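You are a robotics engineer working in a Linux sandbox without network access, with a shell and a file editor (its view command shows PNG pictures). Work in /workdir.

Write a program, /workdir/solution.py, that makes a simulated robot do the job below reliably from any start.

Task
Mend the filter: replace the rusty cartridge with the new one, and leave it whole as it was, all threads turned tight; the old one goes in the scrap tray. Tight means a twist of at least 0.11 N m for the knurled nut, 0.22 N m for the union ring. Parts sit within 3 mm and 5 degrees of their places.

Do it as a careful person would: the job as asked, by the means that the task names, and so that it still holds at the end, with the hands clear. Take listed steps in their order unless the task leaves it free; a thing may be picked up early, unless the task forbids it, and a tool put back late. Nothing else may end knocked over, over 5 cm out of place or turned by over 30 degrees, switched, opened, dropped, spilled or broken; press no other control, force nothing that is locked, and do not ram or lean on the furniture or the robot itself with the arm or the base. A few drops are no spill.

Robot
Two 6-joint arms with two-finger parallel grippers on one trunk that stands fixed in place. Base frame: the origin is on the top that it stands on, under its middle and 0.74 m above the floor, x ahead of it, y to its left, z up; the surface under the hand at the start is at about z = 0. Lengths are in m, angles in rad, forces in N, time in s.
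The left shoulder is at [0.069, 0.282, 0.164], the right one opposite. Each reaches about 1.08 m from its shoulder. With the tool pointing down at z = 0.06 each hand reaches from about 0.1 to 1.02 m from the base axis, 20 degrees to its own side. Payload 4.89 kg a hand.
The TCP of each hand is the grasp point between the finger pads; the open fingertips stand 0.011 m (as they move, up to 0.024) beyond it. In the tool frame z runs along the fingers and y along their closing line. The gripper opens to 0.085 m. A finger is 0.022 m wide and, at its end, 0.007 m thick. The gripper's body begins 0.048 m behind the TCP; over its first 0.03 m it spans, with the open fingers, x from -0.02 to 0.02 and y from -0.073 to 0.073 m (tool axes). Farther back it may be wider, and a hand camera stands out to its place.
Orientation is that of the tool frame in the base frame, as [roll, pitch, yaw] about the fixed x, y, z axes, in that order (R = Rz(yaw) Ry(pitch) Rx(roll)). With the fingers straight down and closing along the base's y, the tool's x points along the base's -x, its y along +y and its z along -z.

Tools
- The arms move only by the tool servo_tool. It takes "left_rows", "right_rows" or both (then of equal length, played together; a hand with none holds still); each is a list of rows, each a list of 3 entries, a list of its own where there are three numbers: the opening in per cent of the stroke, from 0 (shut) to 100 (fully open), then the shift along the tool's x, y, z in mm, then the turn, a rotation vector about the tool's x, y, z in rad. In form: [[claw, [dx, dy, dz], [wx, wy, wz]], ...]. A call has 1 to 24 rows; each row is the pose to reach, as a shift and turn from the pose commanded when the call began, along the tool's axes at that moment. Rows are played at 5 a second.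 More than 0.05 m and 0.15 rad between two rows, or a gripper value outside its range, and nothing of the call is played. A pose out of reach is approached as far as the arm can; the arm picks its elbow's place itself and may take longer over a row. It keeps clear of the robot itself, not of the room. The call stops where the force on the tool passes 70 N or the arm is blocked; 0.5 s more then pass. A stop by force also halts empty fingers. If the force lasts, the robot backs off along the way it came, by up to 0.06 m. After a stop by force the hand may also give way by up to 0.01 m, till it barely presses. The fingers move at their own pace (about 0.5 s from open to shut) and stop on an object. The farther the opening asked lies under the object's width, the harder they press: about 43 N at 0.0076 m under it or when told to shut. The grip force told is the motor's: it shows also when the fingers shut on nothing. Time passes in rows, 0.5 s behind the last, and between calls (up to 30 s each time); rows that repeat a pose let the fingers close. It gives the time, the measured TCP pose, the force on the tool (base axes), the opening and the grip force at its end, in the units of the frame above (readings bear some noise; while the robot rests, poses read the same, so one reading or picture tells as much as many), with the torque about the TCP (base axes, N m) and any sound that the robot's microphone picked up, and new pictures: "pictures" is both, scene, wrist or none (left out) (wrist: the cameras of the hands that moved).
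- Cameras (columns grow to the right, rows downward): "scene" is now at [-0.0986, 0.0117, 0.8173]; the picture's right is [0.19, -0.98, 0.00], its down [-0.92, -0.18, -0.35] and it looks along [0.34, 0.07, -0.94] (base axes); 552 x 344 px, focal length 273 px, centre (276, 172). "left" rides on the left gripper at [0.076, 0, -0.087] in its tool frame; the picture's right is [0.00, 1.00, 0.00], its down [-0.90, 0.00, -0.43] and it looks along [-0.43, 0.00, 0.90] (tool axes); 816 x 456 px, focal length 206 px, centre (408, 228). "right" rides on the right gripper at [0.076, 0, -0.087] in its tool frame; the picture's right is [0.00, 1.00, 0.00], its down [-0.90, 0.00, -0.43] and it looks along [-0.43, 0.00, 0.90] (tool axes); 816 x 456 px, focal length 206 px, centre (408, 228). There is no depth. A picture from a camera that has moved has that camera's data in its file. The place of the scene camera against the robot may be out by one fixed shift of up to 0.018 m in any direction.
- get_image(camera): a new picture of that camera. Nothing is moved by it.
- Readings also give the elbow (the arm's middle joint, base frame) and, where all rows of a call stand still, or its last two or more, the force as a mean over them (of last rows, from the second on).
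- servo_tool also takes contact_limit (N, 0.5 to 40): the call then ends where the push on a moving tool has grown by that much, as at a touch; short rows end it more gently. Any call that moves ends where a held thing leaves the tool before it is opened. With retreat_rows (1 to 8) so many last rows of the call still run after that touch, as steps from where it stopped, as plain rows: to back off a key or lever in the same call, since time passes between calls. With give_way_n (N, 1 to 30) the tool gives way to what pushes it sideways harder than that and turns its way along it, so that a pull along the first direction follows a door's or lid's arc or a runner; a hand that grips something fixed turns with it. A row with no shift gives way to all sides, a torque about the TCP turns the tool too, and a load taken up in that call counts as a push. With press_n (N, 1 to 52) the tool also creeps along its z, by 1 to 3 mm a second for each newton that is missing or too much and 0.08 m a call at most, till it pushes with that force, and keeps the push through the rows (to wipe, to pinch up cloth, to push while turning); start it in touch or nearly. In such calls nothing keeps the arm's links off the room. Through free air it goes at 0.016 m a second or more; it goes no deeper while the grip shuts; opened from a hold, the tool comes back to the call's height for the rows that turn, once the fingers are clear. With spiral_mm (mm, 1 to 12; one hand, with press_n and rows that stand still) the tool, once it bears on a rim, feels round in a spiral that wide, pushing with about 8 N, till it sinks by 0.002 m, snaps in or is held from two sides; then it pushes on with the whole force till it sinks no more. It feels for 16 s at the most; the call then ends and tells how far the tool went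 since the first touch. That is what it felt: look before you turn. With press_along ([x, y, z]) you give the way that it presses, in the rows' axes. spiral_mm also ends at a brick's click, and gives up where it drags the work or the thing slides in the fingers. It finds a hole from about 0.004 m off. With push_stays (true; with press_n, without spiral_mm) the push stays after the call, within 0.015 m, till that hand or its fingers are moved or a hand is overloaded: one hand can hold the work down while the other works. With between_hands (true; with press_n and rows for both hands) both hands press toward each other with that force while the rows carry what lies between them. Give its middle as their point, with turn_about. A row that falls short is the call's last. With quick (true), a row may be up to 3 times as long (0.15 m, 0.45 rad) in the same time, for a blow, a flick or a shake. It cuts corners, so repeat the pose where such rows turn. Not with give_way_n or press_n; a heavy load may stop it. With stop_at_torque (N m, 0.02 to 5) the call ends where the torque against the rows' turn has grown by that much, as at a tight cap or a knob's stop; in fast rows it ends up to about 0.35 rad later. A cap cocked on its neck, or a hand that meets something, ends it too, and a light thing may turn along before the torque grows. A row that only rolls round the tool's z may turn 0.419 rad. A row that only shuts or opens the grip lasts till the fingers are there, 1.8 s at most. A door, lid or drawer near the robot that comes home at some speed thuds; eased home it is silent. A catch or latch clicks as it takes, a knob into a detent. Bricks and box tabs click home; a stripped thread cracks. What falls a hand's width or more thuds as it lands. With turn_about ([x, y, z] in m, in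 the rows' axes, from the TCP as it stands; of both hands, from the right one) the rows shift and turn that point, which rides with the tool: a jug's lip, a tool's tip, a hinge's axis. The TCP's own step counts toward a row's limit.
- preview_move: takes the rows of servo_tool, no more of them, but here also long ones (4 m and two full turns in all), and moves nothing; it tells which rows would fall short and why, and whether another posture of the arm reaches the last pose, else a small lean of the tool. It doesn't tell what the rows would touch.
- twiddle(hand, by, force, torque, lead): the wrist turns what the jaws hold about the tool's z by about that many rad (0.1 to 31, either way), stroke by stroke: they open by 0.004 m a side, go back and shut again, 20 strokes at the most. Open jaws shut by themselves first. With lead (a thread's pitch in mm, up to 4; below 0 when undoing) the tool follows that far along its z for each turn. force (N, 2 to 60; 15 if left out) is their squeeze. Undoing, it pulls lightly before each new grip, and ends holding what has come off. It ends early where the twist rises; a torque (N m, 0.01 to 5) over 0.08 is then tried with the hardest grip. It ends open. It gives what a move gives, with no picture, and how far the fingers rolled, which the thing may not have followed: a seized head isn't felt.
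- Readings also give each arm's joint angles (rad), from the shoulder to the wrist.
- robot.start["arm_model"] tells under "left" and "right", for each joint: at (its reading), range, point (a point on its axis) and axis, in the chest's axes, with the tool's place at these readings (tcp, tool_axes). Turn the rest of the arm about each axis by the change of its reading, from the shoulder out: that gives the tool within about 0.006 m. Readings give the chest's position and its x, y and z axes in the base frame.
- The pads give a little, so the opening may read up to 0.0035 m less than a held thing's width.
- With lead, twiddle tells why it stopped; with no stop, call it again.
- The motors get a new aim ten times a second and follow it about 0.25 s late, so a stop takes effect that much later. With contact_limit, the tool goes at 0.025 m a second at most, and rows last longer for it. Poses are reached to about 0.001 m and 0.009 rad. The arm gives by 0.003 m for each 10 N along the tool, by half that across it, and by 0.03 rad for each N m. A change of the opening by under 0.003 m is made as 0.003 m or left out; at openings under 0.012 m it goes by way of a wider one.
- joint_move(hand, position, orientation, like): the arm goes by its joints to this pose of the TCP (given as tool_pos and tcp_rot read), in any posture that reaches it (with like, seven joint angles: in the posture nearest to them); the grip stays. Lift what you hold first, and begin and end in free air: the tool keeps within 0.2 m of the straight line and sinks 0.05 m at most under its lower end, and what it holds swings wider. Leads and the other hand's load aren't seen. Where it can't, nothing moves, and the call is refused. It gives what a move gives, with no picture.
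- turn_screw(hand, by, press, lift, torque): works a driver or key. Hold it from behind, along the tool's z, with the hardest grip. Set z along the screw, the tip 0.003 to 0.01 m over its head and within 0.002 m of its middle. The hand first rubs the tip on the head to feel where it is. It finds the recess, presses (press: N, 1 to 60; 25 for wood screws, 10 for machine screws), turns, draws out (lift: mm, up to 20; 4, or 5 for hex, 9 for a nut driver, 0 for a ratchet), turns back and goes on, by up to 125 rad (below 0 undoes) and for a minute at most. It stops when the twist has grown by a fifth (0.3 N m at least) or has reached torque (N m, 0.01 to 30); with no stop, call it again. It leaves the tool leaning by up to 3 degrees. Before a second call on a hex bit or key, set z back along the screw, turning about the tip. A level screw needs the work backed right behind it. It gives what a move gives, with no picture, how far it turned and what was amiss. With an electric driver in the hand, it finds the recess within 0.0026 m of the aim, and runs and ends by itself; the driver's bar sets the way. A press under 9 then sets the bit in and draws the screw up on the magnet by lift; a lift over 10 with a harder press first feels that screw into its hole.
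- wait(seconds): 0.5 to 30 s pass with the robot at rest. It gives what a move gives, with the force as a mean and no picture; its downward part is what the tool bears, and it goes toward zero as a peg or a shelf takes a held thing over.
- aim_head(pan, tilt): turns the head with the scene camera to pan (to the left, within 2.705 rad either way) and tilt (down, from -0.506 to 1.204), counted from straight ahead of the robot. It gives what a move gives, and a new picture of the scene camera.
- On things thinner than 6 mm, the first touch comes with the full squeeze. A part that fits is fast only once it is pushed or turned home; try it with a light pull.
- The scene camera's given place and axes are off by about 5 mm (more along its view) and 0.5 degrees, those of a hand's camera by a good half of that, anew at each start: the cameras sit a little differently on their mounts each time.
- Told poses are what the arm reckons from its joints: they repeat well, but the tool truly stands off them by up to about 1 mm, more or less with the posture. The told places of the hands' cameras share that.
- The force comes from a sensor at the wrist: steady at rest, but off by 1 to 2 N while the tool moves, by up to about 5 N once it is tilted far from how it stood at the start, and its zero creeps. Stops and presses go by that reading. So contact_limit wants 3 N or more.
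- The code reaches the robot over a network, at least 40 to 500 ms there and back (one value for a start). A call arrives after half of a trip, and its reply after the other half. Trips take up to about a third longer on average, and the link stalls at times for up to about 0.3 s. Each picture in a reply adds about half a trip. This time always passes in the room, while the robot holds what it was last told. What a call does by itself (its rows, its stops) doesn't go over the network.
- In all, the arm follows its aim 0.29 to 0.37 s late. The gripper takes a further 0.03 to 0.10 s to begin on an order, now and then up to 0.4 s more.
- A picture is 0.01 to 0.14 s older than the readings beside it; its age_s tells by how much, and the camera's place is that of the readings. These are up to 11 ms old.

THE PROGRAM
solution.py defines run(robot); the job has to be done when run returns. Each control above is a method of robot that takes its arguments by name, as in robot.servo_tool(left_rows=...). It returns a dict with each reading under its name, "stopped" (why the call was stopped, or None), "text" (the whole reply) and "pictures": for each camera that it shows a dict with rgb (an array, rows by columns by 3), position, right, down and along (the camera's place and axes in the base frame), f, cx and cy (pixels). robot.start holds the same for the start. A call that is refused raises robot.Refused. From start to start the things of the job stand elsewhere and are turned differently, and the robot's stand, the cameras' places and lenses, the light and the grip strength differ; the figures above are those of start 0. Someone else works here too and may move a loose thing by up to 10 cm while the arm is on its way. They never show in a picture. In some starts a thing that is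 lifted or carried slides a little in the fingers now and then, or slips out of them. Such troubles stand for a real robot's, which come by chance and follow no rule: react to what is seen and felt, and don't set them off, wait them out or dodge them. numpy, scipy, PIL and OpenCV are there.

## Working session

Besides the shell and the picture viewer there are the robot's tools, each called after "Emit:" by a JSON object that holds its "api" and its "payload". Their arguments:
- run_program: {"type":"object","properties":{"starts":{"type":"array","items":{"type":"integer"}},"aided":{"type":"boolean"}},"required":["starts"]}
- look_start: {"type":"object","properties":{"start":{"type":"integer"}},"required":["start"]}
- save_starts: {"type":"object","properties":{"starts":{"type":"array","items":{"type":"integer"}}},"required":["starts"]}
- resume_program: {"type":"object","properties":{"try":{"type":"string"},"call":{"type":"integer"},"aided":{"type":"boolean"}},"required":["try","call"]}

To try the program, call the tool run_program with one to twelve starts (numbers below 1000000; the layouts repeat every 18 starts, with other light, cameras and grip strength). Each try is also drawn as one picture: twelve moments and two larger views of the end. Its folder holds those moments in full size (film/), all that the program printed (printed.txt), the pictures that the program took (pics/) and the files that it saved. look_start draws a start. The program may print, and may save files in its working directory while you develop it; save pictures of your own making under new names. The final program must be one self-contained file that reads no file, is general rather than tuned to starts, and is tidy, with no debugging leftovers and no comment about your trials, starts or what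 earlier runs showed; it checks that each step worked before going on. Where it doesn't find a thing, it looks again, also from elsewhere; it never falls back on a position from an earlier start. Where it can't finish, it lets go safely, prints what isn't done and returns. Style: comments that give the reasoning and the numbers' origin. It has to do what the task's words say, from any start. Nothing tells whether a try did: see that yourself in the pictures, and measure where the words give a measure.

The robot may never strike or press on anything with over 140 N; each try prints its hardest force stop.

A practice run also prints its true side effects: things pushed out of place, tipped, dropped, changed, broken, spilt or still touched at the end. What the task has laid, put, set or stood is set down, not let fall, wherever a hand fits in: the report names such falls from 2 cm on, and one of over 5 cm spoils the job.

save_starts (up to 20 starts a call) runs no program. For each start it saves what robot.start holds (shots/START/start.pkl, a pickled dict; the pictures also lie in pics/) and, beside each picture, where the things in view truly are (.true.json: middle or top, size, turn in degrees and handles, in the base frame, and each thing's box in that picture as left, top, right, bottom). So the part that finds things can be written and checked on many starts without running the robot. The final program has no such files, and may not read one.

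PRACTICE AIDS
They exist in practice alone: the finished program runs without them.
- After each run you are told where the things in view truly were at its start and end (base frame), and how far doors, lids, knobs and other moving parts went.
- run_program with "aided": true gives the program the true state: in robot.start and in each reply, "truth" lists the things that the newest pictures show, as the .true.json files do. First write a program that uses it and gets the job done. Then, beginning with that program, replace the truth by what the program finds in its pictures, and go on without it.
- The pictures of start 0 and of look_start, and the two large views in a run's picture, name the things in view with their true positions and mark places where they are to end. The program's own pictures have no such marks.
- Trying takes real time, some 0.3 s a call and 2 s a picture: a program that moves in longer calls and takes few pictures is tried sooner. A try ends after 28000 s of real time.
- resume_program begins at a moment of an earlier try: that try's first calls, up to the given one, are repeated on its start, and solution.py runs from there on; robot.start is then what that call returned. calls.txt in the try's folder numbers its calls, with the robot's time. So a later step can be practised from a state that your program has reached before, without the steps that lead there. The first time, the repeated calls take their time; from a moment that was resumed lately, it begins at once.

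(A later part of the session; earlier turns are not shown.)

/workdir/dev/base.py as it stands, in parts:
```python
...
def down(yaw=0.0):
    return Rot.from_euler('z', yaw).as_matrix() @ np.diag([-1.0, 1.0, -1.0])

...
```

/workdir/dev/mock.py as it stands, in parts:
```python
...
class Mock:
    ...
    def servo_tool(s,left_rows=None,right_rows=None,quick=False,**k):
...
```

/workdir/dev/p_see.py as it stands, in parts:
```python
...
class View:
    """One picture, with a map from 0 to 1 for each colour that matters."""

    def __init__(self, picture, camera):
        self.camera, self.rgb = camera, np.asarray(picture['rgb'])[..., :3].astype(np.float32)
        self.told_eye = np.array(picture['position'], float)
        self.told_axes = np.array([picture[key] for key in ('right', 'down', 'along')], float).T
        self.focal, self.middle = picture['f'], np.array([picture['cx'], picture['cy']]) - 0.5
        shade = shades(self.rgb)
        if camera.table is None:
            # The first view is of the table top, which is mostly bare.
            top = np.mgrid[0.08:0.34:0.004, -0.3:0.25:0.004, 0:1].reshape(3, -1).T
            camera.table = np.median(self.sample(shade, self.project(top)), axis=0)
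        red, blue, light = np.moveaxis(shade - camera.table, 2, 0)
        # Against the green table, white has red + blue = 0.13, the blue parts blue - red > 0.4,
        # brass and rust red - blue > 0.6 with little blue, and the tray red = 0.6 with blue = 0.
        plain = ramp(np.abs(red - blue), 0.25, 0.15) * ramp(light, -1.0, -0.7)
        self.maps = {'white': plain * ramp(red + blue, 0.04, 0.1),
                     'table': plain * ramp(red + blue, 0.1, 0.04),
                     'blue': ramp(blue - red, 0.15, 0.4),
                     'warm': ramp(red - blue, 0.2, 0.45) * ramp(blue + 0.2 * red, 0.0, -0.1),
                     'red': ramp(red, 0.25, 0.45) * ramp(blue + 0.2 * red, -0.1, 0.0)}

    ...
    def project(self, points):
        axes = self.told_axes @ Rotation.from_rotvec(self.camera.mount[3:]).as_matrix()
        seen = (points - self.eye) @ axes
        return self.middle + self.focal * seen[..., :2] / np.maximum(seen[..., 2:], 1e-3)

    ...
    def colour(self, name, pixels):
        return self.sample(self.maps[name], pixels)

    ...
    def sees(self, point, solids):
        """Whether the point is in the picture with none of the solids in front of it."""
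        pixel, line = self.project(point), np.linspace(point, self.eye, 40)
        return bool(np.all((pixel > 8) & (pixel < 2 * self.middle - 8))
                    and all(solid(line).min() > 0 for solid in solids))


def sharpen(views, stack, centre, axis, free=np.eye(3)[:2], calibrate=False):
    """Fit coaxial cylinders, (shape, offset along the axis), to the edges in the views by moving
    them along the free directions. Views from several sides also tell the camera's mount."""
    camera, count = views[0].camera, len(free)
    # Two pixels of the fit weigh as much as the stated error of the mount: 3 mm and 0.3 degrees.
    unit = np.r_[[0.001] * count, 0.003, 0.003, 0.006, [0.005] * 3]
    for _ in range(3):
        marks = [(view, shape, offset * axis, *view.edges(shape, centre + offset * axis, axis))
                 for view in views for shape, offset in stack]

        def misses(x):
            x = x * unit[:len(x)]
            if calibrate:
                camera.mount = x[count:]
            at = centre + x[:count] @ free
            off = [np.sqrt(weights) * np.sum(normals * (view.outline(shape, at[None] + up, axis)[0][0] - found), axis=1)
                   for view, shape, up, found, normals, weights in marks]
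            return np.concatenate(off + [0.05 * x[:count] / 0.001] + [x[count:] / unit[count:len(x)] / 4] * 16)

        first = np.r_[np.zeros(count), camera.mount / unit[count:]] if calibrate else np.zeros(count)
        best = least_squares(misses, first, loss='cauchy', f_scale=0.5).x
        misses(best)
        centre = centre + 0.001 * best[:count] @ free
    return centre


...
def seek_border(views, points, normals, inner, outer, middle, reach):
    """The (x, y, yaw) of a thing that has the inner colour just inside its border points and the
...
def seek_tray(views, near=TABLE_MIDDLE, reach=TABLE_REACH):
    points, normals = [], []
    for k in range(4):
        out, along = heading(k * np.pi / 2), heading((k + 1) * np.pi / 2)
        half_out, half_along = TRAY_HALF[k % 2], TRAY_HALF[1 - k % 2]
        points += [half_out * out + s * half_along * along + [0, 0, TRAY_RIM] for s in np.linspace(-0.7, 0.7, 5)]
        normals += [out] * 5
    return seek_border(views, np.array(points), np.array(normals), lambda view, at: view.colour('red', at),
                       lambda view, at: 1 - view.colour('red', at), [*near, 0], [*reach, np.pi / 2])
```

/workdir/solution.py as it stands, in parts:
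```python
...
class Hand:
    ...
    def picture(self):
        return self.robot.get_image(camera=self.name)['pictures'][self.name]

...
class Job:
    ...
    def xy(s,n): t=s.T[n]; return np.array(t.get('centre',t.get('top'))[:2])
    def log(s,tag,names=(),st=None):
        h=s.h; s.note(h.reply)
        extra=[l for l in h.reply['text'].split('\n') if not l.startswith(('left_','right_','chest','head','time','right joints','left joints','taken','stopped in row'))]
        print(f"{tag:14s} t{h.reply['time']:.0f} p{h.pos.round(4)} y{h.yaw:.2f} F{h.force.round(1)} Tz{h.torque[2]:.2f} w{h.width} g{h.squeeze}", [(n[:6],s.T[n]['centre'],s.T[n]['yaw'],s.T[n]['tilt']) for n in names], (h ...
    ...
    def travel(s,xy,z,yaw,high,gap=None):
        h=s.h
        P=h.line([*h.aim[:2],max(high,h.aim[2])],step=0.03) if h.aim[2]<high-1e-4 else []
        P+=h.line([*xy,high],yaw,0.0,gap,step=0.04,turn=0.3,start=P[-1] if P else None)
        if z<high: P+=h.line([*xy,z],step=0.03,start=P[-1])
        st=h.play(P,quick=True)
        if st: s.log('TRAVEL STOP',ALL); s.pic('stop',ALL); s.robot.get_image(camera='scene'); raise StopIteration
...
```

View /tmp/m.png

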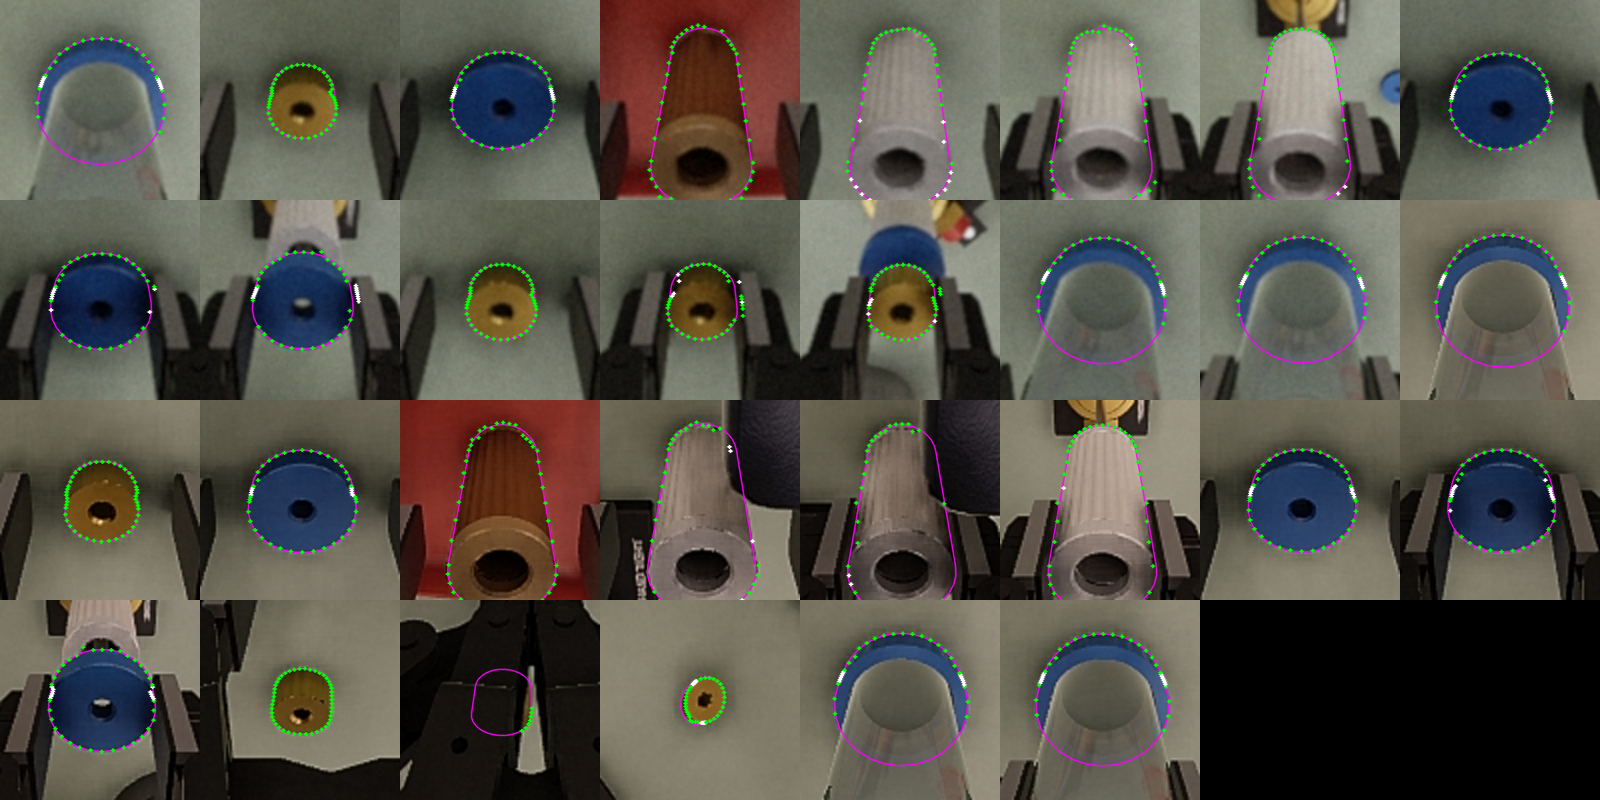

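```bash
cd /workdir
cp dev/p_motion.py dev/old_motion.py; cp dev/p_room.py dev/old_room.py
cat > dev/p_head.py <<'EOF'
"""Replace the cartridge of the shower filter.

The filter is screwed to the table, so the right hand does all the work and the left arm is only
folded away. The parts come off as the leaflet shows them: union ring, bowl, knurled nut, end disc,
cartridge. They go back in reverse. Everything is located with the right hand's camera, by fitting
the known shapes of the parts to the pictures. Lengths are in m, angles in rad, forces in N.
"""
from collections import namedtuple

import cv2
import numpy as np
from scipy.optimize import least_squares
from scipy.spatial.transform import Rotation

UP = np.array([0.0, 0.0, 1.0])
TURN = 2 * np.pi

# The robot, from its arm model. The last joint turns 3.05 rad either way; a little is kept spare.
STROKE = 0.085
RIGHT_BASE, LEFT_BASE = np.array([0.06, -0.42]), np.array([0.06, 0.42])
SHOULDER_Z, WRIST_BACK, WRIST_ASIDE, ROLL_RANGE = 0.164, 0.242, 0.1333, 2.85

# The part of the table that is searched, and the sizes of the things on it.
TABLE_MIDDLE, TABLE_REACH = (0.29, 0.02), (0.33, 0.46)
LEAFLET_WIDTH, LEAFLET_DEPTH, LEAFLET_HEIGHT, LEAFLET_LEAN = 0.42, 0.195, 0.265, np.radians(24)
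TRAY_HALF, TRAY_RIM, TRAY_FLOOR = (0.065, 0.055), 0.025, 0.004
ROD_TOP = 0.165

# A cylinder as the camera sees it.
Shape = namedtuple('Shape', 'colour radius height')
RING_SHAPE = Shape('blue', 0.0294, 0.018)
# On the filter the nut's side mirrors the blue disc, so there only its top face is used.
NUT_FACE = Shape('warm', 0.0113, 0.0)

# shape: what is looked for, level with the part's foot; width: between the shut fingers;
# seat: height of the foot on the filter; grip: height of the TCP over the foot. The fingertips
# reach 0.024 beyond the TCP, so the nut and the disc are held with the tips 0.002 over their foot.
# The clear bowl is found by the union ring, which rides on its flange and comes off with it.
Part = namedtuple('Part', 'name shape width height seat grip')
BOWL = Part('bowl', RING_SHAPE, 0.044, 0.112, 0.066, 0.094)
NUT = Part('knurled nut', Shape('warm', 0.0113, 0.012), 0.0225, 0.012, 0.155, 0.026)
DISC = Part('end disc', Shape('blue', 0.017, 0.009), 0.033, 0.009, 0.146, 0.0255)
OLD = Part('rusty cartridge', Shape('warm', 0.015, 0.075), 0.0297, 0.075, 0.071, 0.074)
NEW = OLD._replace(name='new cartridge', shape=OLD.shape._replace(colour='white'))
RING_Z, RING_HANGS = 0.065, 0.010

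# Both threads are right-handed and free after 0.006 of travel.
# point: the point in the tool frame that is kept on the filter's axis, at height z when tight;
# sweep, pace: the longest stroke and the turn per row; nudge: the step of the last tightening;
# twist: what the task asks. The bowl stands in the way of a hand from above, so the ring is
# taken from the side, steeply enough for the camera and the fingers to pass over the ports.
Thread = namedtuple('Thread', 'name width pitch z tilt point sweep pace nudge twist')
NUT_THREAD = Thread('knurled nut', 0.0225, 0.001, 0.161, 0.0, (0, 0, 0.020), 2 * ROLL_RANGE, 0.41, 0.06, 0.11)
RING_THREAD = Thread('union ring', 0.0587, 0.002, 0.067, np.radians(50), (-0.003, 0, 0.010), 1.25, 0.13, 0.04, 0.22)
TRAVEL = 0.006


class Setback(Exception):
    """A step went wrong in a way that a fresh look and another attempt may put right."""


class Stuck(Exception):
    """The job can't be finished."""

EOF
cat > dev/p_motion.py <<'EOF'
# ---------------------------------------------------------------- moving a hand

def heading(angle):
    return np.array([np.cos(angle), np.sin(angle), 0.0])


def attitude(yaw, tilt=0.0):
    """Tool axes, fingers down. At yaw 0 the camera is on the -x side and looks toward +x;
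    a tilt leans the fingertips the way the camera looks."""
    turn = Rotation.from_euler('z', yaw).as_matrix()
    return turn @ np.diag([-1.0, 1.0, -1.0]) @ Rotation.from_euler('y', -tilt).as_matrix()


def wrap(angle):
    return (angle + np.pi) % TURN - np.pi


Pose = namedtuple('Pose', 'place yaw tilt gap')


def between(start, end, step=0.04, turn=0.14):
    """Poses on the straight line from start to end, all with the end's opening."""
    angle = np.hypot(end.yaw - start.yaw, end.tilt - start.tilt)
    count = int(np.ceil(max(np.linalg.norm(end.place - start.place) / step, angle / turn, 1) - 1e-9))
    return [Pose(*(a + s * (b - a) for a, b in zip(start[:3], end[:3])), end.gap)
            for s in np.arange(1, count + 1) / count]


class Hand:
    """One arm. Rows count from the commanded pose, which is never told, so it is reckoned here:
    pose is what was asked for, aim and axes are where the command is believed to lie."""

    def __init__(self, robot, name):
        self.robot, self.name = robot, name
        self.read(robot.start)
        self.aim, self.axes = self.pos, self.rot
        self.pose = Pose(self.pos, self.felt_yaw(), 0.0, min(self.width, STROKE))

    def read(self, reply):
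        def get(key):
            return reply.get(f'{self.name}_{key}')
        self.pos = np.array(get('tool_pos'))
        self.rot = Rotation.from_euler('xyz', get('tcp_rot')).as_matrix()
        self.force = np.array(get('mean force') or get('contact_force'))
        self.torque = np.array(get('ft_torque'))
        self.width, self.joints = get('grip_width'), get('joint angles')

    def felt_yaw(self, near=None):
        """The measured yaw. With the fingers down, the first and last joints tell its whole turns."""
        if near is None:
            near = (self.joints[0] - self.joints[6]) * (1 if self.name == 'right' else -1)
        return near + wrap(np.arctan2(-self.rot[0, 1], self.rot[1, 1]) - near)

    def play(self, poses, loaded=False, **options):
        """Go through the poses; returns why the robot stopped early, or None.
        loaded: the hand is bound to something fixed, so its readings are off the command."""
        for first in range(0, len(poses), 24):
            part = poses[first:first + 24]
            # Pure rolls may be longer than other turns, and may add up to more than half a turn.
            rolls = all(p.tilt == 0 for p in [self.pose] + part) and abs(part[-1].yaw - self.pose.yaw) > 0.1
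            turns = [np.array([0, 0, self.pose.yaw - p.yaw]) if rolls
                     else Rotation.from_matrix(self.axes.T @ attitude(p.yaw, p.tilt)).as_rotvec() for p in part]
            rows = [[float(np.clip(100 * p.gap / STROKE, 0, 100)), (1000 * (p.place - self.aim) @ self.axes).tolist(),
                     turn.tolist()] for p, turn in zip(part, turns)]
            reply = self.robot.servo_tool(**{f'{self.name}_rows': rows}, **options)
            self.read(reply)
            turned = part[-1][1:3] != self.pose[1:3]
            self.pose, self.aim = part[-1], part[-1].place
            self.axes = self.axes @ Rotation.from_rotvec(turns[-1]).as_matrix()
            if reply['stopped'] or 'press_n' in options:
                # The command now lies about where the tool has got to.
                self.pose, self.aim = self.pose._replace(place=self.pos), self.pos
                if turned:
                    tilt = np.arctan2(-self.rot[2, 0], -self.rot[2, 2])
                    tilt = part[-1].tilt if abs(tilt - part[-1].tilt) < 0.06 else tilt
                    yaw = self.felt_yaw(part[len(part) // 2].yaw if tilt else None)
                    self.pose, self.axes = self.pose._replace(yaw=yaw, tilt=tilt), self.rot
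                return reply['stopped']
            if not loaded:
                # In free air the readings scatter round the command by up to 1 mm and 0.009 rad.
                # Half of the difference is believed, and all of one that is clearly more.
                shift, turn = self.pos - self.aim, Rotation.from_matrix(self.axes.T @ self.rot).as_rotvec()
                self.aim = self.aim + shift * (1.0 if np.linalg.norm(shift) > 0.002 else 0.5)
                turn *= 1.0 if np.linalg.norm(turn) > 0.012 else 0.3
                self.axes = self.axes @ Rotation.from_rotvec(turn).as_matrix()
        return None

    def twist(self, axis):
        """The torque on the hand about a vertical axis, against a clockwise turn."""
        return self.torque[2] + np.cross(self.pos - axis, self.force)[2]


EOF
cat > dev/p_room.py <<'EOF'
# ---------------------------------------------------------------- room for the arm
# A solid is a function that gives the distance of points from it, negative inside.

def outside(*gaps):
    """Distance from a convex solid, given how far a point lies beyond each of its faces."""
    gaps = np.array(gaps)
    return np.linalg.norm(np.maximum(gaps, 0), axis=0) + np.minimum(gaps.max(axis=0), 0)


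def post(xy, radius, top):
    return lambda p: outside(np.hypot(p[:, 0] - xy[0], p[:, 1] - xy[1]) - radius, p[:, 2] - top)


def block(xy, yaw, half, top, hollow=False):
    def distance(p):
        d = p - [xy[0], xy[1], 0]
        sides = np.abs(d @ heading(yaw)) - half[0], np.abs(d @ heading(yaw + np.pi / 2)) - half[1]
        if hollow:
            sides = (np.abs(np.maximum(*sides) + 0.002) - 0.002,)
        return outside(*sides, p[:, 2] - top)
    return distance


def bar(a, b, radius):
    """A cylinder with flat ends from a to b."""
    length = np.linalg.norm(b - a)
    way = (b - a) / length

    def distance(p):
        along = (p - a) @ way
        return outside(np.linalg.norm(p - a - along[:, None] * way, axis=1) - radius, -along, along - length)
    return distance


def easel(x, y, facing):
    """The leaflet: a board that leans back from its foot edge, and its prop."""
    def distance(p):
        d = p - [x, y, 0]
        behind = -d @ heading(facing)
        return outside(np.abs(d @ heading(facing + np.pi / 2)) - LEAFLET_WIDTH / 2,
                       p[:, 2] * np.sin(LEAFLET_LEAN) - behind * np.cos(LEAFLET_LEAN),
                       behind - LEAFLET_DEPTH, p[:, 2] - LEAFLET_HEIGHT)
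    return distance


def shoulder(base, inward):
    """Pedestal, shoulder housing and upper arm of an arm whose shoulder points along inward."""
    hub = np.array([*base, SHOULDER_Z])
    arm = hub + 0.138 * heading(inward)
    return [post(base, 0.078, 0.23), bar(hub, hub + 0.205 * heading(inward), 0.062), bar(arm, arm + 0.45 * UP, 0.056)]


# The trunk, triangulated from the hand camera: foot, bracket and camera mast.
TRUNK = [post((0, 0), 0.062, 0.04), block((-0.04, 0), 0, (0.12, 0.028), 0.107),
         bar(np.array([0.0, 0, 0.1]), np.array([-0.135, 0, 0.8]), 0.022)]


def tip_length(gap):
    """How far the fingertips reach beyond the TCP (felt on the table at five openings)."""
    return float(np.interp(gap, [0.0, 0.023, 0.038, 0.06, 0.085], [0.0243, 0.0241, 0.0228, 0.0191, 0.011]))


def gripper_balls(gap):
    """The gripper as balls (x, y, z, radius) in the tool frame."""
    tip = tip_length(gap)
    balls = [(0, 0, -0.068, 0.022)] + [(0, 0, z, 0.04) for z in (-0.105, -0.135, -0.17, -0.205)]
    for s in (-1, 1):
        balls += [(x, s * (gap / 2 + 0.004), tip - 0.005, 0.006) for x in (-0.006, 0.006)]
        balls += [(0, s * (gap / 2 + 0.007), tip - 0.022, 0.013), (0, s * (gap / 2 + 0.012), tip - 0.045, 0.018),
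                  (0, s * (0.04 + 0.15 * gap), -0.062, 0.022), (0, s * 0.04, -0.09, 0.022)]
    return balls


def swivel(place, axes=attitude(0.0)):
    """The right arm's first joint for a tool pose, and the middle of its wrist."""
    wrist = place - WRIST_BACK * axes[:, 2]
    d = wrist[:2] - RIGHT_BASE
    return np.arctan2(d[1], d[0]) - np.arcsin(min(1.0, WRIST_ASIDE / np.hypot(*d))), wrist


def clearance(solids, poses, load=()):
    """For each pose, the least distance of the right hand, its wrist and the balls of its load
    from the solids, from the arm's own shoulder and from the ends of its joints' ranges."""
    points, radii, own = [], [], []
    for place, yaw, tilt, gap in poses:
        axes = attitude(yaw, tilt)
        balls = np.array([(0.076, 0, -0.087, 0.02), (0.05, 0, -0.10, 0.02), *gripper_balls(gap), *load])
        hand = place + balls[:, :3] @ axes.T
        first, wrist = swivel(place, axes)
        inward = heading(first + np.pi / 2)
        back = np.cross(inward, axes[:, 2])
        back /= np.linalg.norm(back)
        links = [wrist + s * back for s in (-0.02, 0.04, 0.1)]
        links += [wrist + 0.1 * back - s * inward for s in (-0.02, 0.05, 0.1, 0.14)]
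        # The elbow folds no further than brings the wrist within 0.15 m of the shoulder.
        fold = np.linalg.norm(links[2] - [*RIGHT_BASE, SHOULDER_Z] - WRIST_ASIDE * inward) - 0.15
        own.append(min(fold, np.hypot(*(wrist[:2] - RIGHT_BASE)) - WRIST_ASIDE - 0.04,
                       1.0 if abs(first - yaw) < ROLL_RANGE + 0.1 else -1.0,
                       *((solid(hand) - balls[:, 3]).min() for solid in shoulder(RIGHT_BASE, first + np.pi / 2)[:2])))
        points.append(np.vstack([hand, links]))
        radii.append(np.r_[balls[:, 3], [0.045] * len(links)])
    points, radii = np.vstack(points), np.array(radii)
    return np.min([own] + [(solid(points).reshape(radii.shape) - radii).min(axis=1) for solid in solids], axis=0)


EOF
python - <<'EOF'
s=open('dev/p_see.py').read()
s=s.replace('''    def __init__(self, picture, camera):
        self.camera, self.rgb = camera, np.asarray(picture['rgb'])[..., :3].astype(np.float32)
''','''    def __init__(self, picture, camera, blinds=()):
        self.camera, self.blinds = camera, list(blinds)
        self.rgb = np.asarray(picture['rgb'])[..., :3].astype(np.float32)
''')
s=s.replace('''        pixel, line = self.project(point), np.linspace(point, self.eye, 40)
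''','''        pixel, line = self.project(point), np.linspace(point, self.eye, 80)
''')
s=s.replace("for solid in solids))\n\n\ndef sharpen","for solid in solids + self.blinds))\n\n\ndef sharpen")
s=s.replace('''"""One picture, with a map from 0 to 1 for each colour that matters."""''','''"""One picture, with a map from 0 to 1 for each colour that matters.
    blinds: the solids of the right arm, as it stood."""''')
s=s.replace('''    return seek_border(views, np.array(points), np.array(normals), lambda view, at: view.colour('red', at),
                       lambda view, at: 1 - view.colour('red', at), [*near, 0], [*reach, np.pi / 2])
''','''    # The tray is so nearly square that a coarse search can't tell its two ways round apart.
    return max((seek_border(views, np.array(points), np.array(normals), lambda view, at: view.colour('red', at),
                            lambda view, at: 1 - view.colour('red', at), [*near, yaw], [*reach, np.pi / 4])
                for yaw in (0, np.pi / 2)), key=lambda found: found[0])
''')
s=s.replace("    # Two pixels of the fit weigh as much as the stated error of the mount: 3 mm and 0.3 degrees.\n","    # The mount is held toward the told one by its stated error: 3 mm, more along the view, and 0.3 degrees.\n")
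s=s.replace("[x[count:] / unit[count:len(x)] / 4] * 16)","[x[count:] / unit[count:len(x)] / 4] * 16)")
open('dev/p_see.py','w').write(s+'\n\n')
EOF
cat > dev/build.sh <<'EOF'
#!/bin/sh
cd /workdir; cat dev/p_head.py > solution.py; echo >> solution.py; cat dev/p_motion.py dev/p_room.py dev/p_see.py dev/p_job.py >> solution.py
for x in "$@"; do cat dev/$x.py >> solution.py; done
python -c "import ast;ast.parse(open('/workdir/solution.py').read())"; wc -l solution.py
EOF
chmod +x dev/build.sh
```

```text
(no output)
```

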